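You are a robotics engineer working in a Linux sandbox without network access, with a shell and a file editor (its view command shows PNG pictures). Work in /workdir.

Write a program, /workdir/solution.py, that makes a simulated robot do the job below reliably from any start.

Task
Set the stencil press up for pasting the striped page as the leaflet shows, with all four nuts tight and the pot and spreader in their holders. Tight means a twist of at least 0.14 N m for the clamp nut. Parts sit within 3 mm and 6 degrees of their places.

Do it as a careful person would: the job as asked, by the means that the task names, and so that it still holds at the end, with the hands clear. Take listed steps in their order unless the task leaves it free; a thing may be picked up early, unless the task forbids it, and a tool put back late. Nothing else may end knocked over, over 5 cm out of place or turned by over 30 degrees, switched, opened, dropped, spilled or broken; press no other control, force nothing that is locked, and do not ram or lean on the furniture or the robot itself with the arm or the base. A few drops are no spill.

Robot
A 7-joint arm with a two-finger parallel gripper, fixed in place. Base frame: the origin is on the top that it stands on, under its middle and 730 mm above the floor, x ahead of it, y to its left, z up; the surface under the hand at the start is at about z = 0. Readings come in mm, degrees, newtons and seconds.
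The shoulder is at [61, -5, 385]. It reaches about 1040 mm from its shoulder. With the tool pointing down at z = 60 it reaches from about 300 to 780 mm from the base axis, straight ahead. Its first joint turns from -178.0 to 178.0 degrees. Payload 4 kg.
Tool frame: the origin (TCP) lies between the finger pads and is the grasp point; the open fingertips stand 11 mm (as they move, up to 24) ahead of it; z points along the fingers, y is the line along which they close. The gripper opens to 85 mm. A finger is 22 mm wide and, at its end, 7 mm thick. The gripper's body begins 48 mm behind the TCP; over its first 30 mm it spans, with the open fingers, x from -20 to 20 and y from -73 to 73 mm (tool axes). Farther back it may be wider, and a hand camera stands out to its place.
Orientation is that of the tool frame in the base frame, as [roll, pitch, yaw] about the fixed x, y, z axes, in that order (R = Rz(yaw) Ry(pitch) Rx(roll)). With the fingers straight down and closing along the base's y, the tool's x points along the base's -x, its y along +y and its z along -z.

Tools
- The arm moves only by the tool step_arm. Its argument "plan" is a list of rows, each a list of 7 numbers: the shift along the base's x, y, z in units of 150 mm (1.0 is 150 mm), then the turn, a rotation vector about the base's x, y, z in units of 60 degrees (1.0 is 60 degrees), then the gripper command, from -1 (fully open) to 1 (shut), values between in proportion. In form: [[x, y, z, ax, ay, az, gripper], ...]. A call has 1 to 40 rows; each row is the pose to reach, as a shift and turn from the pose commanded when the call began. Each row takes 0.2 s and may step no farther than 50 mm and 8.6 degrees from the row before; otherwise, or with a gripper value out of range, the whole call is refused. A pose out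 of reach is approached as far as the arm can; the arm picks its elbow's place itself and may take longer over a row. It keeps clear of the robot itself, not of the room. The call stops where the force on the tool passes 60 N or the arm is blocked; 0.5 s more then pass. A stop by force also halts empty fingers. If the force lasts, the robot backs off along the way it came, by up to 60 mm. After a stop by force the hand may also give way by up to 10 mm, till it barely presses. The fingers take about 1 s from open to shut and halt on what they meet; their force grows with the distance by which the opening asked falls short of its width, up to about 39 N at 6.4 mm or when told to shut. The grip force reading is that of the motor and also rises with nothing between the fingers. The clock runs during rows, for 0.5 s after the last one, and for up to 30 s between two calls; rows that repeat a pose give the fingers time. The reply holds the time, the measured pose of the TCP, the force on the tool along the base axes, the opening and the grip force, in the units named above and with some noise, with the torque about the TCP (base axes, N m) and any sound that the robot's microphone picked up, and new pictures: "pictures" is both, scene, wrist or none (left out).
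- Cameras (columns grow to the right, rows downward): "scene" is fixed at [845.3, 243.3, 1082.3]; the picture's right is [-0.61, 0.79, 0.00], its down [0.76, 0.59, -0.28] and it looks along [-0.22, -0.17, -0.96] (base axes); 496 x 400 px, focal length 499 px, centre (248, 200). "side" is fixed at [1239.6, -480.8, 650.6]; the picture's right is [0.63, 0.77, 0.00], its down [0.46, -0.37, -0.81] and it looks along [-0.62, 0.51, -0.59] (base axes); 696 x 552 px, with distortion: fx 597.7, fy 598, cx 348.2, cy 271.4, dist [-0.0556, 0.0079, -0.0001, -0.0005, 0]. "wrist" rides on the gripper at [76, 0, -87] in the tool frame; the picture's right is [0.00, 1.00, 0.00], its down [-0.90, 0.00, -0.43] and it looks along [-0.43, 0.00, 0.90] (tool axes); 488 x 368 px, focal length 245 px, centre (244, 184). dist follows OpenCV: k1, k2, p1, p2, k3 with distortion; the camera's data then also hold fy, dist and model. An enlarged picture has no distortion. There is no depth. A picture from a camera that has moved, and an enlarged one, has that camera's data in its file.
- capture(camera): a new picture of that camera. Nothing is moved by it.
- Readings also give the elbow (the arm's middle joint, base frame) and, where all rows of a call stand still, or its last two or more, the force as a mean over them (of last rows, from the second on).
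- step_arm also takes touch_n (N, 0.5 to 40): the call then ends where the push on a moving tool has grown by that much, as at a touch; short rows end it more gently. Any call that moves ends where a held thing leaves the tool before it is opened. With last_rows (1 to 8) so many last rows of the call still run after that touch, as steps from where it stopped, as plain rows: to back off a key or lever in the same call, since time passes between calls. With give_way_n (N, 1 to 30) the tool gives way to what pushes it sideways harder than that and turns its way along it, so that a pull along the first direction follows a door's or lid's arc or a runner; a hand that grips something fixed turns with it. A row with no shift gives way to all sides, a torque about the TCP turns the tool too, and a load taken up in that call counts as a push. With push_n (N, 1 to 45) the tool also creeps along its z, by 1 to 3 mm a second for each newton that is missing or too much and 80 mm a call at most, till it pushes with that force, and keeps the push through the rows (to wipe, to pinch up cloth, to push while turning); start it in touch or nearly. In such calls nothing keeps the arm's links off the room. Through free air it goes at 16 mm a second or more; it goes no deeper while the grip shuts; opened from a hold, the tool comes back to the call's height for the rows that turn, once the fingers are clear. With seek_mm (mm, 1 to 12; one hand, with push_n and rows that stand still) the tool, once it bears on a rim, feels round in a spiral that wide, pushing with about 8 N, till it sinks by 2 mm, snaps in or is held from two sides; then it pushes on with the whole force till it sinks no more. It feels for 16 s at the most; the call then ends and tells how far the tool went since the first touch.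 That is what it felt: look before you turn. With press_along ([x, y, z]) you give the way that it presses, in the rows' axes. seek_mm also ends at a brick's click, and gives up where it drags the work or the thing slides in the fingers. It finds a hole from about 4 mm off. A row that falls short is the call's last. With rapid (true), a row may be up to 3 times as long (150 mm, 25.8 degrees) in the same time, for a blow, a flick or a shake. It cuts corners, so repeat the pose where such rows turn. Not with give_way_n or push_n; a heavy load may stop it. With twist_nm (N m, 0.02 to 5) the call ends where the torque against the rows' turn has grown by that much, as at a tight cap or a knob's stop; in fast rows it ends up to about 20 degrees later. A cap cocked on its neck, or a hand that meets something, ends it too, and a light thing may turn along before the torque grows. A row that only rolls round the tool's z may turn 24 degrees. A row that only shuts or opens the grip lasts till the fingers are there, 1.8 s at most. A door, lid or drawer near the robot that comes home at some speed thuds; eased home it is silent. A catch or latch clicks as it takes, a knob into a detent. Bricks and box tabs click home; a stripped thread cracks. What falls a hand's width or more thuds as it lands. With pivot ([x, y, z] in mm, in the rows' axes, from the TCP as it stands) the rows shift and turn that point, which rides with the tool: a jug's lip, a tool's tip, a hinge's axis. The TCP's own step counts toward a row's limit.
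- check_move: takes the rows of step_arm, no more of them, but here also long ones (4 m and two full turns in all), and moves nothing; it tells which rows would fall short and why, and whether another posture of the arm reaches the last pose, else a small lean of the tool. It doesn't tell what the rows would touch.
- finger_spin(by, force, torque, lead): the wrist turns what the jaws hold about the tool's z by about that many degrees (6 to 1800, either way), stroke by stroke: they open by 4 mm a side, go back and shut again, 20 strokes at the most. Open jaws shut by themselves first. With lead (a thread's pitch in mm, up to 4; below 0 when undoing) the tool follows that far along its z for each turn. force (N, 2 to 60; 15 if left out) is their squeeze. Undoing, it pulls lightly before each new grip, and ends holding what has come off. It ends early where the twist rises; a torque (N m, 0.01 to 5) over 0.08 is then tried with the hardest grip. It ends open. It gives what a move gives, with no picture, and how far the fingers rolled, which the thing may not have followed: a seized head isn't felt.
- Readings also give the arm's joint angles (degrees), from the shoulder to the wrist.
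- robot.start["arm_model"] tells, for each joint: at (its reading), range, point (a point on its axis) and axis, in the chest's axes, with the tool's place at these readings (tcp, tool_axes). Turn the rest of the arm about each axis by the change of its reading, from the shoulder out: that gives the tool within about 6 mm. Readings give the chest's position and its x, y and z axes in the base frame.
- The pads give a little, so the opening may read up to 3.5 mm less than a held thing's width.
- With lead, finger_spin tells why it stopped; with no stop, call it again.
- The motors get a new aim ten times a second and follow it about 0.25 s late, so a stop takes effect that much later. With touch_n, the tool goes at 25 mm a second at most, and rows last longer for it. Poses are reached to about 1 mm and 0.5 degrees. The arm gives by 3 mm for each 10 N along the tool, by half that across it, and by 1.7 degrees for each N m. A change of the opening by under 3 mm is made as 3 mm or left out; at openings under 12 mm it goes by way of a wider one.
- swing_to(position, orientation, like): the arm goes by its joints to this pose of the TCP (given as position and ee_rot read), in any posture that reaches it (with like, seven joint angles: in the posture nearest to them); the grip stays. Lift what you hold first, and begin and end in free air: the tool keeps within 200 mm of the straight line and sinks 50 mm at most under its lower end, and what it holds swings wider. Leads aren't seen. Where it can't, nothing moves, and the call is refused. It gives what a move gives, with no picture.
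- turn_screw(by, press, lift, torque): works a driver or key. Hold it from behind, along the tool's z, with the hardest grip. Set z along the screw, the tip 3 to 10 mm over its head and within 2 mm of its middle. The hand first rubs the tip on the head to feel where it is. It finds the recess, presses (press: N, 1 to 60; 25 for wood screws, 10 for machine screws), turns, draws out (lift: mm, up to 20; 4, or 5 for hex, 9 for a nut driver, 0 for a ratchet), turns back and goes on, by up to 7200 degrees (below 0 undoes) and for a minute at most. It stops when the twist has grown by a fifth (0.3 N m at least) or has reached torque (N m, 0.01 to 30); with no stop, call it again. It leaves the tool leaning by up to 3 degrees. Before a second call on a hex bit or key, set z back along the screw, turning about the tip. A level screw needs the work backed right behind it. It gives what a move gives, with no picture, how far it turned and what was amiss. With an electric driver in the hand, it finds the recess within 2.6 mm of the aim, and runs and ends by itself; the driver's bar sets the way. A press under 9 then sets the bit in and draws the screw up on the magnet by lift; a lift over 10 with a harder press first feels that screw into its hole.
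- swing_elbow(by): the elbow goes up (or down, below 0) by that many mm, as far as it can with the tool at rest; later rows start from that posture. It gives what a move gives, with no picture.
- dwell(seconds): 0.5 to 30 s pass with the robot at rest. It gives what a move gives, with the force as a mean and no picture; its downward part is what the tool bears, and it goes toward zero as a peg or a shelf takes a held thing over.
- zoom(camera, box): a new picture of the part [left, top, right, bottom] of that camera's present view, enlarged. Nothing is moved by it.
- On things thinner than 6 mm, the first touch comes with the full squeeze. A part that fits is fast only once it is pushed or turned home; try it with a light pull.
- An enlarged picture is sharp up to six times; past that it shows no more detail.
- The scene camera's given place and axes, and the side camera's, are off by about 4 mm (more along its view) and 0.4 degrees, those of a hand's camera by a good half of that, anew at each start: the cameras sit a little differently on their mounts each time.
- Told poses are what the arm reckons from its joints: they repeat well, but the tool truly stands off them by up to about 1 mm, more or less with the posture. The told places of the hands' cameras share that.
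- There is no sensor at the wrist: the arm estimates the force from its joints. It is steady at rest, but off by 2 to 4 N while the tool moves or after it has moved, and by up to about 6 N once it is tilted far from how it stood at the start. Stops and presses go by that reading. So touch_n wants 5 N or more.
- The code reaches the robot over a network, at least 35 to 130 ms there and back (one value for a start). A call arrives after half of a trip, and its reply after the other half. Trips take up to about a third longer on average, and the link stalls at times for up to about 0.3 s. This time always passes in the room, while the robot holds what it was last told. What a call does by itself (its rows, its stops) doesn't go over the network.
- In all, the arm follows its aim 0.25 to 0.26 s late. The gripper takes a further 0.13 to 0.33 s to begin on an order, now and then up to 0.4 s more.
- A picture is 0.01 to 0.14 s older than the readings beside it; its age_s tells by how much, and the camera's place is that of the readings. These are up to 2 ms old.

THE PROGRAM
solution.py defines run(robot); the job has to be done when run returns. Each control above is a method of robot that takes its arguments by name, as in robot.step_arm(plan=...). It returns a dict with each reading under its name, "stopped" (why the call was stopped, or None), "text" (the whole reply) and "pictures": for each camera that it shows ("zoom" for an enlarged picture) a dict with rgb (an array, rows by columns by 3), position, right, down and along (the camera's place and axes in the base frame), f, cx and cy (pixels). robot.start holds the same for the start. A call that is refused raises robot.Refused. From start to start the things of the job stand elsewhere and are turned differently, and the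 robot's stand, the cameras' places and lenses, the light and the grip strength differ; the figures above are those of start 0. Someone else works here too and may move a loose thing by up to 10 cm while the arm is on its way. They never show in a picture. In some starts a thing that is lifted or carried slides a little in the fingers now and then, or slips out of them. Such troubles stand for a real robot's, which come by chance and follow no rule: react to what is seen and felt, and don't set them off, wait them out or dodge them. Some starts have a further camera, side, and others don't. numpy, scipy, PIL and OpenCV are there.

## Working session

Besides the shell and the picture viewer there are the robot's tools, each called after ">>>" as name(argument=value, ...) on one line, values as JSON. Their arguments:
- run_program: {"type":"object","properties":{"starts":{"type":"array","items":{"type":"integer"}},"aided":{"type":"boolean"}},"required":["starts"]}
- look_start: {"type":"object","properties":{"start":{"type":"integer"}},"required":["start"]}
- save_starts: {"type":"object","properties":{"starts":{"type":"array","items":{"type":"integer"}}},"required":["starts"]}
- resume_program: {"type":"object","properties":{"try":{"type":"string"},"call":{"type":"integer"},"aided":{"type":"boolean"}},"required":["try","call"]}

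Start 0 reads:
clock: 0.0
position: [552.3, -121.8, 283.3]
ee_rot: [180.0, 0.0, -179.9]
wrist_force: [0.0, 0.0, 0.0]
ft_torque: [0.0, 0.0, 0.0]
opening: 85.0
gripper_force: 0.1
joint angles: [12.3, 37.9, 45.0, 85.8, -28.0, 67.9, -142.7]
elbow: [318.1, 49.0, 714.0]
chest position: [-0.0, 0.0, 384.8]
chest axes: [[1.0, 0.0004, 0.0], [-0.0004, 1.0, 0.0], [0.0, 0.0, 1.0]]
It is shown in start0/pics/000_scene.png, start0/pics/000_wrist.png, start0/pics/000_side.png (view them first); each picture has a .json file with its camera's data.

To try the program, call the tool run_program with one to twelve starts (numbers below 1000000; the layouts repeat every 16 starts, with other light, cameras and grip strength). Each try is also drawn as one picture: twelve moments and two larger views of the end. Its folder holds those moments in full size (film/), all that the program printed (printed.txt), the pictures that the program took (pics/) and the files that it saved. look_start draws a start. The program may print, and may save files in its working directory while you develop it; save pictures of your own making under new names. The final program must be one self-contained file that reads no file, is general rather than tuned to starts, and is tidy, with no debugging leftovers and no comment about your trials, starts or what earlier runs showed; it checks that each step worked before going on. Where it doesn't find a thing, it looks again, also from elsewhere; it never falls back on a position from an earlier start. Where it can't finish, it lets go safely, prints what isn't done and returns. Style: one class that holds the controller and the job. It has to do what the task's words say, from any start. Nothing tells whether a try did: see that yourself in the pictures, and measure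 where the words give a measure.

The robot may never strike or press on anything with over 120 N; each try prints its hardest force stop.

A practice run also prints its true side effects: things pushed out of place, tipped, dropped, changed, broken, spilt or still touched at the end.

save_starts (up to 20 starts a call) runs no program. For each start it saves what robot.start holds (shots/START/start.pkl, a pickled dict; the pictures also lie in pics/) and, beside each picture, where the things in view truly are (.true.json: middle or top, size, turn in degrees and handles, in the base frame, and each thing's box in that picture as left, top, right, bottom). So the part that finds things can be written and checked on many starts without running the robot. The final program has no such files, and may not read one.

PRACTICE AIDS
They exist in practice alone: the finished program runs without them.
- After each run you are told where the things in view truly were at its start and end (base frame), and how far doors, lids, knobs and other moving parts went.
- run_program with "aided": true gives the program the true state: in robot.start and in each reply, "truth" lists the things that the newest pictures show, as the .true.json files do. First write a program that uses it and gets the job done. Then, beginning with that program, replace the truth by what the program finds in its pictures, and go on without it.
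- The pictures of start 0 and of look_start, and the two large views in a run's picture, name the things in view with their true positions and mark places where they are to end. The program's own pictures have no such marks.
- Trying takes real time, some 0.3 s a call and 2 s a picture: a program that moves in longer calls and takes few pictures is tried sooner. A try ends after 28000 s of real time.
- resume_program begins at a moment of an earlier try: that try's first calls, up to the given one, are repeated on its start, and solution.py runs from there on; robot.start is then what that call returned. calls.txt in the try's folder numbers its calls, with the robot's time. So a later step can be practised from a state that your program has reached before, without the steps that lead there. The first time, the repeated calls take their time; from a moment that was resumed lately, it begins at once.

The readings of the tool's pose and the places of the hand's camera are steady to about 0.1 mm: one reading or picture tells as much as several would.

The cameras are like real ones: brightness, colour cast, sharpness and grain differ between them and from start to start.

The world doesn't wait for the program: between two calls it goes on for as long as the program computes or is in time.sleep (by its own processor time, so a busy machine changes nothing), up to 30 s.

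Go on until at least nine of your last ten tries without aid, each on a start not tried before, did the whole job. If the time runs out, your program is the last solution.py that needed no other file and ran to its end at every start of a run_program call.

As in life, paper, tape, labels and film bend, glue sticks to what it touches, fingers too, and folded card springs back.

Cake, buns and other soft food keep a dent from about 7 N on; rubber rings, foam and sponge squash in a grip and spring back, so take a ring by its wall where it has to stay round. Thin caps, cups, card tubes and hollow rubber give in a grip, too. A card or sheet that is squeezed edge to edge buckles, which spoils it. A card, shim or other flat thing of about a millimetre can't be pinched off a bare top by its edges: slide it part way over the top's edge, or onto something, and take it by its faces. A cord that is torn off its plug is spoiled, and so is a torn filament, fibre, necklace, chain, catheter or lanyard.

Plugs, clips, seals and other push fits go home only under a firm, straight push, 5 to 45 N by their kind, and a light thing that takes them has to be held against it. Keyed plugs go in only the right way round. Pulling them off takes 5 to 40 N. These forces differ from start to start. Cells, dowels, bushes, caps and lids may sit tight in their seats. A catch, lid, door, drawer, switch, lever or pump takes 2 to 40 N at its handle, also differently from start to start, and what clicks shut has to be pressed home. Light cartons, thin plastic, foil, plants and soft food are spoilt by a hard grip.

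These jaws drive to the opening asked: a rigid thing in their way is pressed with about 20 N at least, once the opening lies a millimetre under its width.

```bash
cd /workdir; ls -laR . | head -50; cat start0/pics/*.json; nproc; free -g; python3 -c "import cv2, scipy, numpy; print(cv2.__version__, scipy.__version__, numpy.__version__)"; pip list 2>/dev/null
```

```text
.:
total 16
drwxr-xr-x  4 agent agent 4096 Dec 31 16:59 .
drwxr-xr-x 22 root  root  4096 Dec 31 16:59 ..
drwxr-xr-x  2 agent agent 4096 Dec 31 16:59 pics
drwxr-xr-x  3 agent agent 4096 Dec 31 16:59 start0

./pics:
total 8
drwxr-xr-x 2 agent agent 4096 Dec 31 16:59 .
drwxr-xr-x 4 agent agent 4096 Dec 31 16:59 ..

./start0:
total 12
drwxr-xr-x 3 agent agent 4096 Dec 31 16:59 .
drwxr-xr-x 4 agent agent 4096 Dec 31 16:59 ..
drwxr-xr-x 2 agent agent 4096 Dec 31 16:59 pics

./start0/pics:
total 1240
drwxr-xr-x 2 agent agent   4096 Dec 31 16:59 .
drwxr-xr-x 3 agent agent   4096 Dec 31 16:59 ..
-rw-r--r-- 1 agent agent    196 Jan  1  1970 000_scene.json
-rw-r--r-- 1 agent agent 341716 Jan  1  1970 000_scene.png
-rw-r--r-- 1 agent agent    275 Jan  1  1970 000_side.json
-rw-r--r-- 1 agent agent 601512 Jan  1  1970 000_side.png
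-rw-r--r-- 1 agent agent    194 Jan  1  1970 000_wrist.json
-rw-r--r-- 1 agent agent 299753 Jan  1  1970 000_wrist.png
{"position": [845.3, 243.3, 1082.3], "right": [-0.6112, 0.7915, 0.0], "down": [0.7605, 0.5872, -0.2771], "along": [-0.2193, -0.1694, -0.9608], "f": 498.7, "cx": 248.0, "cy": 200.0, "age_s": 0.049}{"position": [1239.6, -480.8, 650.6], "right": [0.6332, 0.774, 0.0], "down": [0.4579, -0.3746, -0.8063], "along": [-0.6241, 0.5105, -0.5915], "f": 597.7, "cx": 348.2, "cy": 271.4, "fy": 598.0, "dist": [-0.0556, 0.0079, -0.0001, -0.0005, 0], "model": "radial", "age_s": 0.074}{"position": [475.6, -122.1, 371.0], "right": [-0.0003, 1.0, 0.0007], "down": [0.9024, -0.0001, 0.4308], "along": [0.4308, 0.0007, -0.9025], "f": 245.3, "cx": 244.0, "cy": 184.0, "age_s": 0.046}2
               total        used        free      shared  buff/cache   available
Mem:               3           0           3           0           0           3
Swap:              0           0           0
4.12.0 1.16.1 2.3.5
```

View /workdir/start0/pics/000_scene.png

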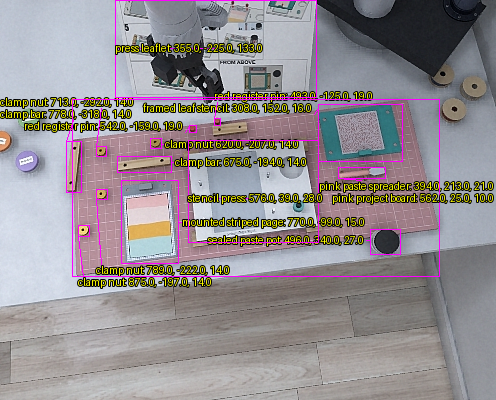

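View /workdir/start0/pics/000_wrist.png

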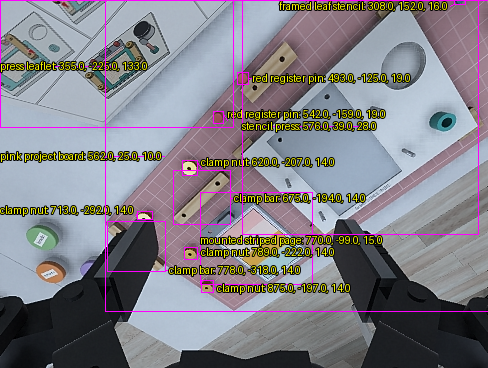

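View /workdir/start0/pics/000_side.png

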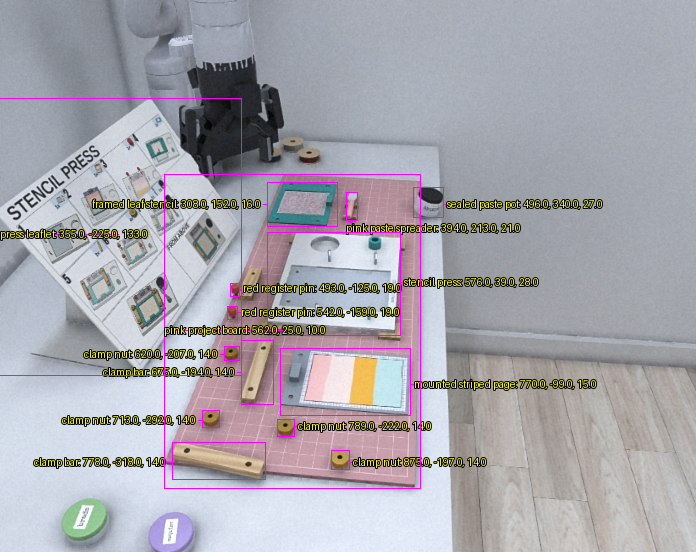

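>>> save_starts(starts=[0,1,2,3,4,5,6,7,8,9,10,11,12,13,14,15])

```text
shots/0: start.pkl, pics/000_scene.true.json, pics/000_wrist.true.json, pics/000_side.true.json
shots/1: start.pkl, pics/000_scene.true.json, pics/000_wrist.true.json, pics/000_side.true.json
shots/2: start.pkl, pics/000_scene.true.json, pics/000_wrist.true.json, pics/000_side.true.json
shots/3: start.pkl, pics/000_scene.true.json, pics/000_wrist.true.json, pics/000_side.true.json
shots/4: start.pkl, pics/000_scene.true.json, pics/000_wrist.true.json, pics/000_side.true.json
shots/5: start.pkl, pics/000_scene.true.json, pics/000_wrist.true.json, pics/000_side.true.json
shots/6: start.pkl, pics/000_scene.true.json, pics/000_wrist.true.json, pics/000_side.true.json
shots/7: start.pkl, pics/000_scene.true.json, pics/000_wrist.true.json, pics/000_side.true.json
shots/8: start.pkl, pics/000_scene.true.json, pics/000_wrist.true.json, pics/000_side.true.json
shots/9: start.pkl, pics/000_scene.true.json, pics/000_wrist.true.json, pics/000_side.true.json
shots/10: start.pkl, pics/000_scene.true.json, pics/000_wrist.true.json, pics/000_side.true.json
shots/11: start.pkl, pics/000_scene.true.json, pics/000_wrist.true.json, pics/000_side.true.json
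shots/12: start.pkl, pics/000_scene.true.json, pics/000_wrist.true.json, pics/000_side.true.json
shots/13: start.pkl, pics/000_scene.true.json, pics/000_wrist.true.json, pics/000_side.true.json
shots/14: start.pkl, pics/000_scene.true.json, pics/000_wrist.true.json, pics/000_side.true.json
shots/15: start.pkl, pics/000_scene.true.json, pics/000_wrist.true.json, pics/000_side.true.json
```

```bash
cd /workdir; cat > solution.py <<'EOF'
import numpy as np, pickle
from PIL import Image
def run(robot):
    s = robot.start
    print({k:v for k,v in s.items() if k not in ('pictures',)})
    print([m for m in dir(robot) if not m.startswith('_')])
    for i,(cam,box) in enumerate([('side',[0,90,250,380]),('side',[0,130,130,270]),('side',[90,100,230,240]),('side',[60,220,200,360]),('side',[130,180,250,300]),('side',[260,220,420,350]),('scene',[180,130,330,250]),('scene',[110,0,320,110]),('scene',[310,90,420,190]),('scene',[60,120,200,270])]):
        r = robot.zoom(camera=cam, box=box)
        p = r['pictures']['zoom']
        print(i, p['rgb'].shape, {k:v for k,v in p.items() if k!='rgb'}, r.get('clock'), r['text'][:300])
        Image.fromarray(p['rgb']).save(f'z{i}.png')
EOF
```

```text
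(no output)
```

>>> run_program(starts=[0], aided=true)

```text
start 0: the program ran to its end; ended at 3 s after 10 calls; force stops 0; side effects: none; picture: runs/002_start0/film.png
truly, at the start (base frame, mm): mounted striped page middle [770.0, -99.0, 15.0], turned 135.0 degrees; framed leaf stencil middle [308.0, 152.0, 16.0], turned 135.0 degrees; red register pin middle [493.0, -125.0, 19.0], turned -107.0 degrees; clamp bar middle [675.0, -194.0, 14.0], turned -135.0 degrees; red register pin middle [542.0, -159.0, 19.0], turned -9.0 degrees; clamp bar middle [778.0, -318.0, 14.0], turned 127.0 degrees; sealed paste pot middle [496.0, 340.0, 27.0], turned 77.0 degrees; pink paste spreader middle [394.0, 213.0, 21.0], turned -135.0 degrees; clamp nut middle [713.0, -292.0, 14.0], turned 14.0 degrees; clamp nut middle [620.0, -207.0, 14.0], turned 15.0 degrees; clamp nut middle [789.0, -222.0, 14.0], turned 173.0 degrees; clamp nut middle [875.0, -197.0, 14.0], turned 92.0 degrees; press leaflet middle [355.0, -225.0, 133.0], turned 128.0 degrees; stencil press middle [576.0, 39.0, 28.0], turned 135.0 degrees; pink project board middle [562.0, 25.0, 10.0], turned 135.0 degrees
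truly, at the end (base frame, mm): mounted striped page middle [770.0, -99.0, 15.0], turned 135.0 degrees; framed leaf stencil middle [308.0, 152.0, 16.0], turned 135.0 degrees; red register pin middle [493.0, -125.0, 19.0], turned -107.0 degrees; clamp bar middle [675.0, -194.0, 14.0], turned -135.0 degrees; red register pin middle [542.0, -159.0, 19.0], turned -9.0 degrees; clamp bar middle [778.0, -318.0, 14.0], turned 127.0 degrees; sealed paste pot middle [496.0, 340.0, 27.0], turned 77.0 degrees; pink paste spreader middle [394.0, 213.0, 21.0], turned -135.0 degrees; clamp nut middle [713.0, -292.0, 14.0], turned 14.0 degrees; clamp nut middle [620.0, -207.0, 14.0], turned 15.0 degrees; clamp nut middle [789.0, -222.0, 14.0], turned 173.0 degrees; clamp nut middle [875.0, -197.0, 14.0], turned 92.0 degrees; press leaflet middle [355.0, -225.0, 133.0], turned 128.0 degrees; stencil press middle [576.0, 39.0, 28.0], turned 135.0 degrees; pink project board middle [562.0, 25.0, 10.0], turned 135.0 degrees
 'cx': 1421.7, 'cy': 554.5, 'age_s': 0.066} None 3.84 times; it has an f, cx and cy of its own
2 (549, 696, 3) {'position': array([1239.6, -480.8,  650.6]), 'right': array([0.6332, 0.774 , 0.    ]), 'down': array([ 0.4579, -0.3746, -0.8063]), 'along': array([-0.6241,  0.5105, -0.5915]), 'f': 2306.6, 'cx': 1081.7, 'cy': 670.5, 'age_s': 0.1} None 3.86 times; it has an f, cx and cy of its own
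3 (549, 696, 3) {'position': array([1239.6, -480.8,  650.6]), 'right': array([0.6332, 0.774 , 0.    ]), 'down': array([ 0.4579, -0.3746, -0.8063]), 'along': array([-0.6241,  0.5105, -0.5915]), 'f': 2314.9, 'cx': 1201.4, 'cy': 201.4, 'age_s': 0.072} None 3.87 times; it has an f, cx and cy of its own
4 (549, 696, 3) {'position': array([1239.6, -480.8,  650.6]), 'right': array([0.6332, 0.774 , 0.    ]), 'down': array([ 0.4579, -0.3746, -0.8063]), 'along': array([-0.6241,  0.5105, -0.5915]), 'f': 2716.4, 'cx': 1071.1, 'cy': 418.3, 'age_s': 0.04} None 4.54 times; it has an f, cx and cy of its own
5 (549, 696, 3) {'position': array([1239.6, -480.8,  650.6]), 'right': array([0.6332, 0.774 , 0.    ]), 'down': array([ 0.4579, -0.3746, -0.8063]), 'along': array([-0.6241,  0.5105, -0.5915]), 'f': 2521.6, 'cx': 382.5, 'cy': 216.8, 'age_s': 0.039} None 4.22 times; it has an f, cx and cy of its own
6 (400, 496, 3) {'position': array([ 845.3,  243.3, 1082.3]), 'right': array([-0.6112,  0.7915,  0.    ]), 'down': array([ 0.7605,  0.5872, -0.2771]), 'along': array([-0.2193, -0.1694, -0.9608]), 'f': 1649.0, 'cx': 224.9, 'cy': 233.1, 'age_s': 0.052} None 3.31 times; it has an f, cx and cy of its own
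7 (400, 496, 3) {'position': array([ 845.3,  243.3, 1082.3]), 'right': array([-0.6112,  0.7915,  0.    ]), 'down': array([ 0.7605,  0.5872, -0.2771]), 'along': array([-0.2193, -0.1694, -0.9608]), 'f': 1177.9, 'cx': 325.9, 'cy': 472.4, 'age_s': 0.083} None 2.36 times; it has an f, cx and cy of its own
8 (400, 496, 3) {'position': array([ 845.3,  243.3, 1082.3]), 'right': array([-0.6112,  0.7915,  0.    ]), 'down': array([ 0.7605,  0.5872, -0.2771]), 'along': array([-0.2193, -0.1694, -0.9608]), 'f': 1994.8, 'cx': -220.0, 'cy': 440.0, 'age_s': 0.068} None 4.00 times; it has an f, cx and cy of its own
9 (400, 496, 3) {'position': array([ 845.3,  243.3, 1082.3]), 'right': array([-0.6112,  0.7915,  0.    ]), 'down': array([ 0.7605,  0.5872, -0.2771]), 'along': array([-0.2193, -0.1694, -0.9608]), 'f': 1329.8, 'cx': 562.7, 'cy': 213.3, 'age_s': 0.099} None 2.67 times; it has an f, cx and cy of its own
```

```bash
cd /workdir; ls -R runs | head -80; cat runs/002_start0/printed.txt | cut -c1-6000; cat shots/0/pics/000_side.true.json
```

```text
runs:
002_start0

runs/002_start0:
calls.txt
film
film.png
pics
printed.txt
solution.py
z0.png
z1.png
z2.png
z3.png
z4.png
z5.png
z6.png
z7.png
z8.png
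z9.png

runs/002_start0/film:
00_0s.png
01_0s.png
02_0s.png
03_0s.png
04_0s.png
05_0s.png
06_3s.png
07_3s.png
08_3s.png
09_3s.png
10_3s.png
11_3s.png

runs/002_start0/pics:
000_scene.json
000_scene.png
000_side.json
000_side.png
000_wrist.json
000_wrist.png
001_zoom.json
001_zoom.png
002_zoom.json
002_zoom.png
003_zoom.json
003_zoom.png
004_zoom.json
004_zoom.png
005_zoom.json
005_zoom.png
006_zoom.json
006_zoom.png
007_zoom.json
007_zoom.png
008_zoom.json
008_zoom.png
009_zoom.json
009_zoom.png
010_zoom.json
010_zoom.png
{'stopped': None, 'text': 'clock: 0.0\nposition: [552.3, -121.8, 283.3]\nee_rot: [180.0, 0.0, -179.9]\nwrist_force: [0.0, 0.0, 0.0]\nft_torque: [0.0, 0.0, 0.0]\nopening: 85.0\ngripper_force: 0.1\njoint angles: [12.3, 37.9, 45.0, 85.8, -28.0, 67.9, -142.7]\nelbow: [318.1, 49.0, 714.0]\nchest position: [-0.0, 0.0, 384.8]\nchest axes: [[1.0, 0.0004, 0.0], [-0.0004, 1.0, 0.0], [0.0, 0.0, 1.0]]', 'clock': 0.0, 'position': [552.3, -121.8, 283.3], 'ee_rot': [180.0, 0.0, -179.9], 'wrist_force': [0.0, 0.0, 0.0], 'ft_torque': [0.0, 0.0, 0.0], 'opening': 85.0, 'gripper_force': 0.1, 'joint angles': [12.3, 37.9, 45.0, 85.8, -28.0, 67.9, -142.7], 'elbow': [318.1, 49.0, 714.0], 'chest position': [-0.0, 0.0, 384.8], 'chest axes': [[1.0, 0.0004, 0.0], [-0.0004, 1.0, 0.0], [0.0, 0.0, 1.0]], 'truth': [{'name': 'mounted striped page', 'centre': [770.0, -99.0, 15.0], 'size': [114.0, 178.0, 15.0], 'yaw': 135.0, 'tilt': 0, 'foot_top_z': [8.0, 23.0]}, {'name': 'framed leaf stencil', 'centre': [308.0, 152.0, 16.0], 'size': [176.0, 124.0, 15.0], 'yaw': 135.0, 'tilt': 0, 'foot_top_z': [8.0, 23.0]}, {'name': 'red register pin', 'centre': [493.0, -125.0, 19.0], 'size': [14.0, 14.0, 21.0], 'yaw': -107.0, 'tilt': 0, 'foot_top_z': [8.0, 29.0]}, {'name': 'clamp bar', 'centre': [675.0,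 -194.0, 14.0], 'size': [20.0, 120.0, 12.0], 'yaw': -135.0, 'tilt': 0, 'foot_top_z': [8.0, 20.0]}, {'name': 'red register pin', 'centre': [542.0, -159.0, 19.0], 'size': [14.0, 14.0, 21.0], 'yaw': -9.0, 'tilt': 0, 'foot_top_z': [8.0, 29.0]}, {'name': 'clamp bar', 'centre': [778.0, -318.0, 14.0], 'size': [20.0, 120.0, 12.0], 'yaw': 127.0, 'tilt': 0, 'foot_top_z': [8.0, 20.0]}, {'name': 'sealed paste pot', 'centre': [496.0, 340.0, 27.0], 'size': [52.0, 52.0, 44.0], 'yaw': 77.0, 'tilt': 13, 'foot_top_z': [-2.0, 56.0]}, {'name': 'pink paste spreader', 'centre': [394.0, 213.0, 21.0], 'size': [20.0, 12.0, 104.0], 'yaw': -135.0, 'tilt': 90, 'foot_top_z': [13.0, 28.0]}, {'name': 'clamp nut', 'centre': [713.0, -292.0, 14.0], 'size': [22.0, 22.0, 12.0], 'yaw': 14.0, 'tilt': 0, 'foot_top_z': [8.0, 20.0]}, {'name': 'clamp nut', 'centre': [620.0, -207.0, 14.0], 'size': [22.0, 22.0, 12.0], 'yaw': 15.0, 'tilt': 0, 'foot_top_z': [8.0, 20.0]}, {'name': 'clamp nut', 'centre': [789.0, -222.0, 14.0], 'size': [22.0, 22.0, 12.0], 'yaw': 173.0, 'tilt': 0, 'foot_top_z': [8.0, 20.0]}, {'name': 'clamp nut', 'centre': [875.0, -197.0, 14.0], 'size': [22.0, 22.0, 12.0], 'yaw': 92.0, 'tilt': 0, 'foot_top_z': [8.0, 20.0]}, {'name': 'press leaflet', 'centre': [355.0, -225.0, 133.0], 'size': [420.0, 193.0, 265.0], 'yaw': 128.0, 'tilt': 0, 'foot_top_z': [0.0, 265.0]}, {'name': 'stencil press', 'centre': [576.0, 39.0, 28.0], 'size': [266.0, 204.0, 39.0], 'yaw': 135.0, 'tilt': 0, 'foot_top_z': [8.0, 47.0]}, {'name': 'pink project board', 'centre': [562.0, 25.0, 10.0], 'size': [800.0, 320.0, 19.0], 'yaw': 135.0, 'tilt': 0, 'foot_top_z': [0.0, 19.0]}], 'arm_model': {'at': [12.35, 37.94, 45.05, 85.85, -28.0, 67.91, -142.69], 'range': [[-175.0, 175.0], [-126.0, 126.0], [-175.0, 175.0], [2.0, 145.0], [-175.0, 175.0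], [-117.0, 117.0], [-175.0, 175.0]], 'point': [[60.0, 0.0, -128.3], [61.1, -5.3, 0.0], [188.9, 16.2, 166.0], [317.7, 49.0, 329.1], [473.9, -62.8, 247.9], [552.1, -122.1, 208.1], [552.2, -121.9, 40.6]], 'axis': [[0.0, 0.0, 1.0], [-0.2139, 0.9769, 0.0], [-0.6006, -0.1315, -0.7887], [0.3941, 0.8096, -0.4351], [-0.7373, 0.5611, 0.3762], [0.6056, 0.7958, 0.0], [0.0001, 0.0, 1.0]], 'slides': [False, False, False, False, False, False, False], 'tcp': [552.2, -121.9, -101.4], 'tool_axes': [[-1.0, -0.0008, 0.0001], [-0.0008, 1.0, 0.0], [-0.0001, 0.0, -1.0]]}}
['Refused', 'start']
0 (549, 696, 3) {'position': array([1239.6, -480.8,  650.6]), 'right': array([0.6332, 0.774 , 0.    ]), 'down': array([ 0.4579, -0.3746, -0.8063]), 'along': array([-0.6241,  0.5105, -0.5915]), 'f': 1108.0, 'cx': 685.8, 'cy': 343.7, 'age_s': 0.087} None 1.85 times; it has an f, cx and cy of its own
1 (549, 696, 3) {'position': array([1239.6, -480.8,  650.6]), 'right': array([0.6332, 0.774 , 0.    ]), 'down': array([ 0.4579, -0.3746, -0.8063]), 'along': array([-0.6241,  0.5105, -0.5915]), 'f': 2297.0, 'cx': 1421.7, 'cy': 554.5, 'age_s': 0.066} None 3.84 times; it has an f, cx and cy of its own
2 (549, 696, 3) {'position': array([1239.6, -480.8,  650.6]), 'right': array([0.6332, 0.774 , 0.    ]), 'down': array([ 0.4579, -0.3746, -0.8063]), 'along': array([-0.6241,  0.5105, -0.5915]), 'f': 2306.6, 'cx': 1081.7, 'cy': 670.5, 'age_s': 0.1} None 3.86 times; it has an f, cx and cy of its own
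3 (549, 696, 3) {'position': array([1239.6, -480.8,  650.6]), 'right': array([0.6332, 0.774 , 0.    ]), 'down': array([ 0.4579, -0.3746, -0.8063]), 'along': array([-0.6241,  0.5105, -0.5915]), 'f': 2314.9, 'cx': 1201.4, 'cy': 201.4, 'age_s': 0.072} None 3.87 times; it has an f, cx and cy of its own
4 (549, 696, 3) {'position': array([1239.6, -480.8,  650.6]), 'right': array([0.6332, 0.774 , 0.    ]), 'down': array([ 0.4579, -0.3746, -0.8063]), 'along': array([-0.6241,  0.5105, -0.5915]), 'f': 2716.4, 'cx': 1071.1, 'cy': 418.3, 'age_s': 0.04} None 4.54 times; it has an f, cx and cy of its own
5 (549, 696, 3) {'position': array([1239.6, -480.8,  650.6]), 'right': array([0.6332, 0.774 , 0.    ]), 'down': array([ 0.4579, -0.3746, -0.8063]), 'along': array([-0.6241,  0.5105, -0.5915]), 'f': 2521.6, 'cx': 382.5, 'cy': 216.8, 'age_s': 0.039} None 4.22 times; it has an f, cx and cy of its own
6 (400, 496, 3) {'position': array([ 845.3,  243.3, 1082.3]), 'right': array([-0.6112,  0.7915,  0.    ]), 'down': array([ 0.7605,  0.5872, -0.2771]), 'along': array([-0.2193, -0.1694, -0.9608]), 'f': 1649.0, 'cx': 224.9, 'cy': 233.1, 'age_s': 0.052} None 3.31 times; it has an f, cx and cy of its own
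7 (400, 496, 3) {'position': array([ 845.3,  243.3, 1082.3]), 'right': array([-0.6112,  0.7915,  0.    ]), 'down': array([ 0.7605,  0.5872, -0.2771]), 'along': array([-0.2193, -0.1694, -0.9608]), 'f': 1177.9, 'cx': 325.9, 'cy': 472.4, 'age_s': 0.083} None 2.36 times; it has an f, cx and cy of its own
8 (400, 496, 3) {'position': array([ 845.3,  243.3, 1082.3]), 'right': array([-0.6112,  0.7915,  0.    ]), 'down': array([ 0.7605,  0.5872, -0.2771]), 'along': array([-0.2193, -0.1694, -0.9608]), 'f': 1994.8, 'cx': -220.0, 'cy': 440.0, 'age_s': 0.068} None 4.00 times; it has an f, cx and cy of its own
9 (400, 496, 3) {'position': array([ 845.3,  243.3, 1082.3]), 'right': array([-0.6112,  0.7915,  0.    ]), 'down': array([ 0.7605,  0.5872, -0.2771]), 'along': array([-0.2193, -0.1694, -0.9608]), 'f': 1329.8, 'cx': 562.7, 'cy': 213.3, 'age_s': 0.099} None 2.67 times; it has an f, cx and cy of its own
{"time_s": 0.0, "things": [{"name": "mounted striped page", "centre": [770.0, -99.0, 15.0], "size": [114.0, 178.0, 15.0], "yaw": 135.0, "tilt": 0, "foot_top_z": [8.0, 23.0], "box": [280, 348, 410, 415]}, {"name": "framed leaf stencil", "centre": [308.0, 152.0, 16.0], "size": [176.0, 124.0, 15.0], "yaw": 135.0, "tilt": 0, "foot_top_z": [8.0, 23.0], "box": [267, 182, 337, 226]}, {"name": "red register pin", "centre": [493.0, -125.0, 19.0], "size": [14.0, 14.0, 21.0], "yaw": -107.0, "tilt": 0, "foot_top_z": [8.0, 29.0], "box": [230, 283, 239, 296]}, {"name": "clamp bar", "centre": [675.0, -194.0, 14.0], "size": [20.0, 120.0, 12.0], "yaw": -135.0, "tilt": 0, "foot_top_z": [8.0, 20.0], "box": [241, 340, 273, 404]}, {"name": "red register pin", "centre": [542.0, -159.0, 19.0], "size": [14.0, 14.0, 21.0], "yaw": -9.0, "tilt": 0, "foot_top_z": [8.0, 29.0], "box": [227, 306, 237, 319]}, {"name":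 "clamp bar", "centre": [778.0, -318.0, 14.0], "size": [20.0, 120.0, 12.0], "yaw": 127.0, "tilt": 0, "foot_top_z": [8.0, 20.0], "box": [172, 442, 265, 479]}, {"name": "sealed paste pot", "centre": [496.0, 340.0, 27.0], "size": [52.0, 52.0, 44.0], "yaw": 77.0, "tilt": 13, "foot_top_z": [-2.0, 56.0], "box": [413, 187, 443, 217]}, {"name": "pink paste spreader", "centre": [394.0, 213.0, 21.0], "size": [20.0, 12.0, 104.0], "yaw": -135.0, "tilt": 90, "foot_top_z": [13.0, 28.0], "box": [346, 192, 357, 220]}, {"name": "clamp nut", "centre": [713.0, -292.0, 14.0], "size": [22.0, 22.0, 12.0], "yaw": 14.0, "tilt": 0, "foot_top_z": [8.0, 20.0], "box": [202, 410, 219, 427]}, {"name": "clamp nut", "centre": [620.0, -207.0, 14.0], "size": [22.0, 22.0, 12.0], "yaw": 15.0, "tilt": 0, "foot_top_z": [8.0, 20.0], "box": [224, 346, 239, 360]}, {"name": "clamp nut", "centre": [789.0, -222.0, 14.0], "size": [22.0, 22.0, 12.0], "yaw": 173.0, "tilt": 0, "foot_top_z": [8.0, 20.0], "box": [277, 419, 294, 436]}, {"name": "clamp nut", "centre": [875.0, -197.0, 14.0], "size": [22.0, 22.0, 12.0], "yaw": 92.0, "tilt": 0, "foot_top_z": [8.0, 20.0], "box": [331, 450, 349, 469]}, {"name": "press leaflet", "centre": [355.0, -225.0, 133.0], "size": [420.0, 193.0, 265.0], "yaw": 128.0, "tilt": 0, "foot_top_z": [0.0, 265.0], "box": [-5, 98, 241, 375]}, {"name": "stencil press", "centre": [576.0, 39.0, 28.0], "size": [266.0, 204.0, 39.0], "yaw": 135.0, "tilt": 0, "foot_top_z": [8.0, 47.0], "box": [267, 232, 400, 335]}, {"name": "pink project board", "centre": [562.0, 25.0, 10.0], "size": [800.0, 320.0, 19.0], "yaw": 135.0, "tilt": 0, "foot_top_z": [0.0, 19.0], "box": [164, 174, 420, 488]}]}
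```

View /workdir/runs/002_start0/z0.png

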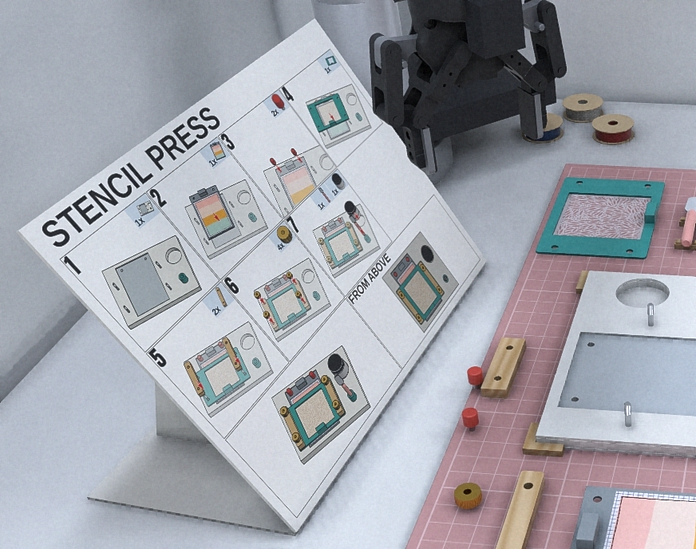

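View /workdir/runs/002_start0/z5.png

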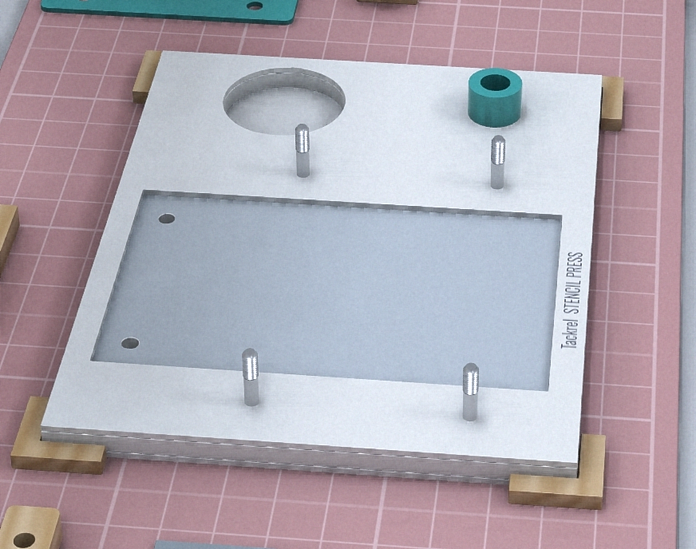

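View /workdir/runs/002_start0/z6.png

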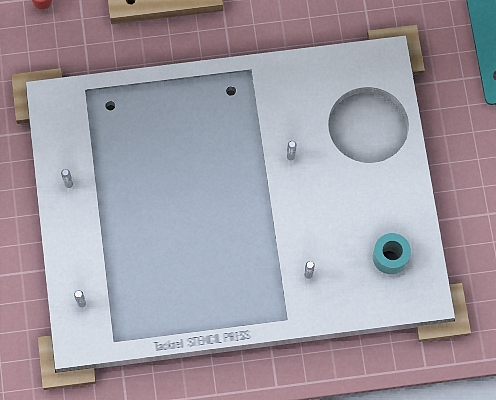

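```bash
cd /workdir; mkdir -p tmp; cat > tmp/m.py <<'EOF'
import pickle, numpy as np, json
from PIL import Image
ims=[]
for s in range(16):
    d=pickle.load(open(f'shots/{s}/start.pkl','rb'))
    print(s, d['position'], d['ee_rot'], {k:(v['rgb'].shape, np.round(v['position']).tolist(), v['f']) for k,v in d['pictures'].items()})
    ims.append(d['pictures']['scene']['rgb'])
W=Image.new('RGB',(4*496,4*400))
for i,im in enumerate(ims):
    W.paste(Image.fromarray(im).resize((496,400)),((i%4)*496,(i//4)*400))
W.save('tmp/scenes.png')
for s in range(16):
    T={}
    for c in ('scene','side','wrist'):
        try: t=json.load(open(f'shots/{s}/pics/000_{c}.true.json'))['things']
        except: continue
        for x in t: T[(x['name'],tuple(x['centre']))]=x
    print('---',s)
    for k,x in sorted(T.items()): print('  ',x['name'],x['centre'],x['size'],x['yaw'],x['tilt'],x['foot_top_z'], round(np.hypot(*x['centre'][:2])))
EOF
python3 tmp/m.py > tmp/m.txt; head -80 tmp/m.txt
```

```text
0 [552.3, -121.8, 283.3] [180.0, 0.0, -179.9] {'scene': ((400, 496, 3), [845.0, 243.0, 1082.0], 498.7), 'wrist': ((368, 488, 3), [476.0, -122.0, 371.0], 245.3), 'side': ((552, 696, 3), [1240.0, -481.0, 651.0], 597.7)}
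1 [284.2, -361.5, 354.9] [-180.0, 0.0, 180.0] {'scene': ((400, 496, 3), [854.0, -11.0, 1103.0], 357.2), 'wrist': ((368, 488, 3), [208.0, -361.0, 443.0], 245.3), 'side': ((552, 696, 3), [1598.0, -351.0, 1508.0], 702.7)}
2 [406.7, 99.5, 315.9] [179.9, 0.1, 180.0] {'scene': ((400, 496, 3), [718.0, -179.0, 1089.0], 406.5), 'wrist': ((368, 488, 3), [330.0, 99.0, 403.0], 245.3), 'side': ((552, 696, 3), [122.0, -618.0, 806.0], 570.5)}
3 [412.1, 188.8, 344.3] [180.0, 0.1, 179.9] {'scene': ((400, 496, 3), [923.0, -382.0, 660.0], 442.5), 'wrist': ((368, 488, 3), [335.0, 189.0, 432.0], 245.3), 'side': ((552, 696, 3), [1128.0, -781.0, 1312.0], 702.7)}
4 [573.6, -46.6, 247.7] [180.0, 0.1, -179.9] {'scene': ((400, 496, 3), [956.0, 121.0, 1060.0], 423.9), 'wrist': ((368, 488, 3), [498.0, -48.0, 335.0], 245.3), 'side': ((552, 696, 3), [1218.0, -396.0, 761.0], 582.0)}
5 [362.5, -285.0, 304.4] [-180.0, 0.0, 180.0] {'scene': ((400, 496, 3), [654.0, -328.0, 1099.0], 464.8), 'wrist': ((368, 488, 3), [286.0, -284.0, 392.0], 245.3), 'side': ((552, 696, 3), [441.0, -830.0, 845.0], 509.9)}
6 [513.7, 290.3, 277.7] [180.0, 0.1, 180.0] {'scene': ((400, 496, 3), [637.0, 136.0, 1124.0], 370.9), 'wrist': ((368, 488, 3), [437.0, 290.0, 365.0], 245.3), 'side': ((552, 696, 3), [1340.0, -34.0, 713.0], 612.8)}
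7 [199.0, -414.5, 332.8] [-180.0, 0.0, -180.0] {'scene': ((400, 496, 3), [540.0, -516.0, 1047.0], 351.2), 'wrist': ((368, 488, 3), [123.0, -415.0, 420.0], 245.3), 'side': ((552, 696, 3), [1041.0, 48.0, 915.0], 568.2)}
8 [514.2, -176.0, 301.9] [-180.0, 0.0, -180.0] {'scene': ((400, 496, 3), [707.0, 476.0, 1392.0], 549.5), 'wrist': ((368, 488, 3), [439.0, -177.0, 390.0], 245.3), 'side': ((552, 696, 3), [1321.0, -226.0, 667.0], 622.9)}
9 [459.8, -290.6, 356.0] [-179.8, -0.1, -179.6] {'scene': ((400, 496, 3), [1198.0, 20.0, 861.0], 490.4), 'wrist': ((368, 488, 3), [385.0, -290.0, 444.0], 245.3), 'side': ((552, 696, 3), [372.0, -828.0, 1235.0], 702.7)}
10 [505.8, 132.6, 262.3] [180.0, 0.0, 180.0] {'scene': ((400, 496, 3), [975.0, 182.0, 1400.0], 549.5), 'wrist': ((368, 488, 3), [431.0, 132.0, 350.0], 245.3), 'side': ((552, 696, 3), [875.0, -174.0, 913.0], 490.4)}
11 [522.9, -73.1, 262.8] [-180.0, 0.1, -180.0] {'scene': ((400, 496, 3), [561.0, -544.0, 512.0], 513.6), 'wrist': ((368, 488, 3), [447.0, -72.0, 350.0], 245.3), 'side': ((552, 696, 3), [891.0, 794.0, 865.0], 574.1)}
12 [454.1, 298.7, 343.3] [180.0, 0.0, -180.0] {'scene': ((400, 496, 3), [690.0, -168.0, 1105.0], 435.5), 'wrist': ((368, 488, 3), [379.0, 298.0, 431.0], 245.3), 'side': ((552, 696, 3), [316.0, -1399.0, 1203.0], 702.7)}
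13 [412.8, 353.5, 267.9] [180.0, 0.0, -179.9] {'scene': ((400, 496, 3), [1164.0, -410.0, 703.0], 463.4), 'wrist': ((368, 488, 3), [336.0, 353.0, 355.0], 245.3), 'side': ((552, 696, 3), [1892.0, -290.0, 1124.0], 702.7)}
14 [513.2, -212.4, 320.4] [180.0, 0.0, 180.0] {'scene': ((400, 496, 3), [945.0, 236.0, 1056.0], 549.5), 'wrist': ((368, 488, 3), [436.0, -212.0, 408.0], 245.3), 'side': ((552, 696, 3), [1206.0, -408.0, 787.0], 616.9)}
15 [373.9, -281.5, 266.8] [179.9, 0.0, 180.0] {'scene': ((400, 496, 3), [958.0, 172.0, 1368.0], 544.4), 'wrist': ((368, 488, 3), [298.0, -281.0, 354.0], 245.3), 'side': ((552, 696, 3), [1290.0, -100.0, 640.0], 540.5)}
--- 0
   clamp bar [675.0, -194.0, 14.0] [20.0, 120.0, 12.0] -135.0 0 [8.0, 20.0] 702
   clamp bar [778.0, -318.0, 14.0] [20.0, 120.0, 12.0] 127.0 0 [8.0, 20.0] 840
   clamp nut [620.0, -207.0, 14.0] [22.0, 22.0, 12.0] 15.0 0 [8.0, 20.0] 654
   clamp nut [713.0, -292.0, 14.0] [22.0, 22.0, 12.0] 14.0 0 [8.0, 20.0] 770
   clamp nut [789.0, -222.0, 14.0] [22.0, 22.0, 12.0] 173.0 0 [8.0, 20.0] 820
   clamp nut [875.0, -197.0, 14.0] [22.0, 22.0, 12.0] 92.0 0 [8.0, 20.0] 897
   framed leaf stencil [308.0, 152.0, 16.0] [176.0, 124.0, 15.0] 135.0 0 [8.0, 23.0] 343
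   mounted striped page [770.0, -99.0, 15.0] [114.0, 178.0, 15.0] 135.0 0 [8.0, 23.0] 776
   pink paste spreader [394.0, 213.0, 21.0] [20.0, 12.0, 104.0] -135.0 90 [13.0, 28.0] 448
   pink project board [562.0, 25.0, 10.0] [800.0, 320.0, 19.0] 135.0 0 [0.0, 19.0] 563
   press leaflet [355.0, -225.0, 133.0] [420.0, 193.0, 265.0] 128.0 0 [0.0, 265.0] 420
   red register pin [493.0, -125.0, 19.0] [14.0, 14.0, 21.0] -107.0 0 [8.0, 29.0] 509
   red register pin [542.0, -159.0, 19.0] [14.0, 14.0, 21.0] -9.0 0 [8.0, 29.0] 565
   sealed paste pot [496.0, 340.0, 27.0] [52.0, 52.0, 44.0] 77.0 13 [-2.0, 56.0] 601
   stencil press [576.0, 39.0, 28.0] [266.0, 204.0, 39.0] 135.0 0 [8.0, 47.0] 577
--- 1
   clamp bar [601.0, -268.0, 14.0] [20.0, 120.0, 12.0] -135.0 0 [8.0, 20.0] 658
   clamp bar [640.0, -230.0, 14.0] [20.0, 120.0, 12.0] -135.0 0 [8.0, 20.0] 680
   clamp nut [612.0, -342.0, 6.0] [22.0, 22.0, 12.0] 16.0 0 [0.0, 12.0] 701
   clamp nut [831.0, -292.0, 6.0] [22.0, 22.0, 12.0] 178.0 0 [0.0, 12.0] 881
   clamp nut [850.0, -239.0, 14.0] [22.0, 22.0, 12.0] 34.0 0 [8.0, 20.0] 883
   clamp nut [890.0, -135.0, 8.0] [22.0, 22.0, 12.0] -21.0 21 [-3.0, 19.0] 900
   framed leaf stencil [272.0, 117.0, 16.0] [176.0, 124.0, 15.0] 135.0 0 [8.0, 23.0] 296
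   mounted striped page [735.0, -135.0, 15.0] [114.0, 178.0, 15.0] 135.0 0 [8.0, 23.0] 747
   pink paste spreader [358.0, 178.0, 21.0] [20.0, 12.0, 104.0] -135.0 90 [13.0, 28.0] 400
   press leaflet [277.0, -225.0, 133.0] [420.0, 193.0, 265.0] 133.0 0 [0.0, 265.0] 357
   red register pin [344.0, -133.0, 7.0] [14.0, 14.0, 21.0] 141.0 91 [-3.0, 17.0] 369
   red register pin [516.0, -237.0, 11.0] [14.0, 14.0, 21.0] -150.0 0 [0.0, 21.0] 568
   sealed paste pot [457.0, 302.0, 28.0] [52.0, 52.0, 44.0] -105.0 15 [-3.0, 58.0] 548
--- 2
   clamp bar [191.0, -246.0, 10.0] [20.0, 120.0, 12.0] 45.0 30 [0.0, 20.0] 311
   clamp bar [262.0, -71.0, 14.0] [20.0, 120.0, 12.0] 135.0 0 [8.0, 20.0] 271
   clamp nut [198.0, -168.0, 14.0] [22.0, 22.0, 12.0] -22.0 0 [8.0, 20.0] 260
   clamp nut [303.0, -99.0, 14.0] [22.0, 22.0, 12.0] -113.0 0 [8.0, 20.0] 319
   clamp nut [306.0, -325.0, 14.0] [22.0, 22.0, 12.0] 86.0 0 [8.0, 20.0] 446
   clamp nut [317.0, 16.0, 14.0] [22.0, 22.0, 12.0] 151.0 0 [8.0, 20.0] 317
   framed leaf stencil [647.0, 258.0, 16.0] [176.0, 124.0, 15.0] 45.0 0 [8.0, 23.0] 697
   mounted striped page [395.0, -204.0, 15.0] [114.0, 178.0, 15.0] 45.0 0 [8.0, 23.0] 445
   pink paste spreader [708.0, 172.0, 21.0] [20.0, 12.0, 104.0] 135.0 90 [13.0, 28.0] 729
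   pink project board [520.0, 4.0, 10.0] [800.0, 320.0, 19.0] 45.0 0 [0.0, 19.0] 520
   press leaflet [288.0, 229.0, 133.0] [420.0, 193.0, 265.0] 40.0 0 [0.0, 265.0] 368
   red register pin [442.0, 78.0, 19.0] [14.0, 14.0, 21.0] 137.0 0 [8.0, 29.0] 449
   red register pin [515.0, 203.0, 19.0] [14.0, 14.0, 21.0] -110.0 0 [8.0, 29.0] 554
   sealed paste pot [745.0, 76.0, 30.0] [52.0, 52.0, 44.0] -21.0 0 [8.0, 52.0] 749
   stencil press [534.0, -11.0, 28.0] [266.0, 204.0, 39.0] 45.0 0 [8.0, 47.0] 534
--- 3
   clamp bar [296.0, 77.0, 13.0] [20.0, 120.0, 12.0] 93.0 7 [0.0, 26.0] 306
   clamp bar [620.0, 4.0, 14.0] [20.0, 120.0, 12.0] 155.0 0 [8.0, 20.0] 620
   clamp nut [321.0, 182.0, 14.0] [22.0, 22.0, 12.0] 118.0 0 [8.0, 20.0] 369
   clamp nut [367.0, -12.0, 14.0] [22.0, 22.0, 12.0] 167.0 0 [8.0, 20.0] 367
   clamp nut [427.0, 36.0, 14.0] [22.0, 22.0, 12.0] 173.0 0 [8.0, 20.0] 429
   clamp nut [516.0, 49.0, 14.0] [22.0, 22.0, 12.0] 158.0 0 [8.0, 20.0] 518
   framed leaf stencil [375.0, 640.0, 16.0] [176.0, 124.0, 15.0] 90.0 0 [8.0, 23.0] 742
   mounted striped page [524.0, 135.0, 15.0] [114.0, 178.0, 15.0] 90.0 0 [8.0, 23.0] 541
   pink paste spreader [479.0, 622.0, 21.0] [20.0, 12.0, 104.0] -180.0 90 [13.0, 28.0] 785
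   pink project board [465.0, 370.0, 10.0] [800.0, 320.0, 19.0] 90.0 0 [0.0, 19.0] 594
   press leaflet [157.0, 412.0, 133.0] [420.0, 193.0, 265.0] 83.0 0 [0.0, 265.0] 441
   red register pin [319.0, 124.0, 19.0] [14.0, 14.0, 21.0] 2.0 0 [8.0, 29.0] 342
   red register pin [483.0, 529.0, 19.0] [14.0, 14.0, 21.0] 174.0 0 [8.0, 29.0] 716
   sealed paste pot [569.0, 699.0, 30.0] [52.0, 52.0, 44.0] 148.0 0 [8.0, 52.0] 901
   stencil press [485.0, 370.0, 28.0] [266.0, 204.0, 39.0] 90.0 0 [8.0, 47.0] 610
--- 4
   clamp bar [601.0, -268.0, 14.0] [20.0, 120.0, 12.0] -135.0 0 [8.0, 20.0] 658
```

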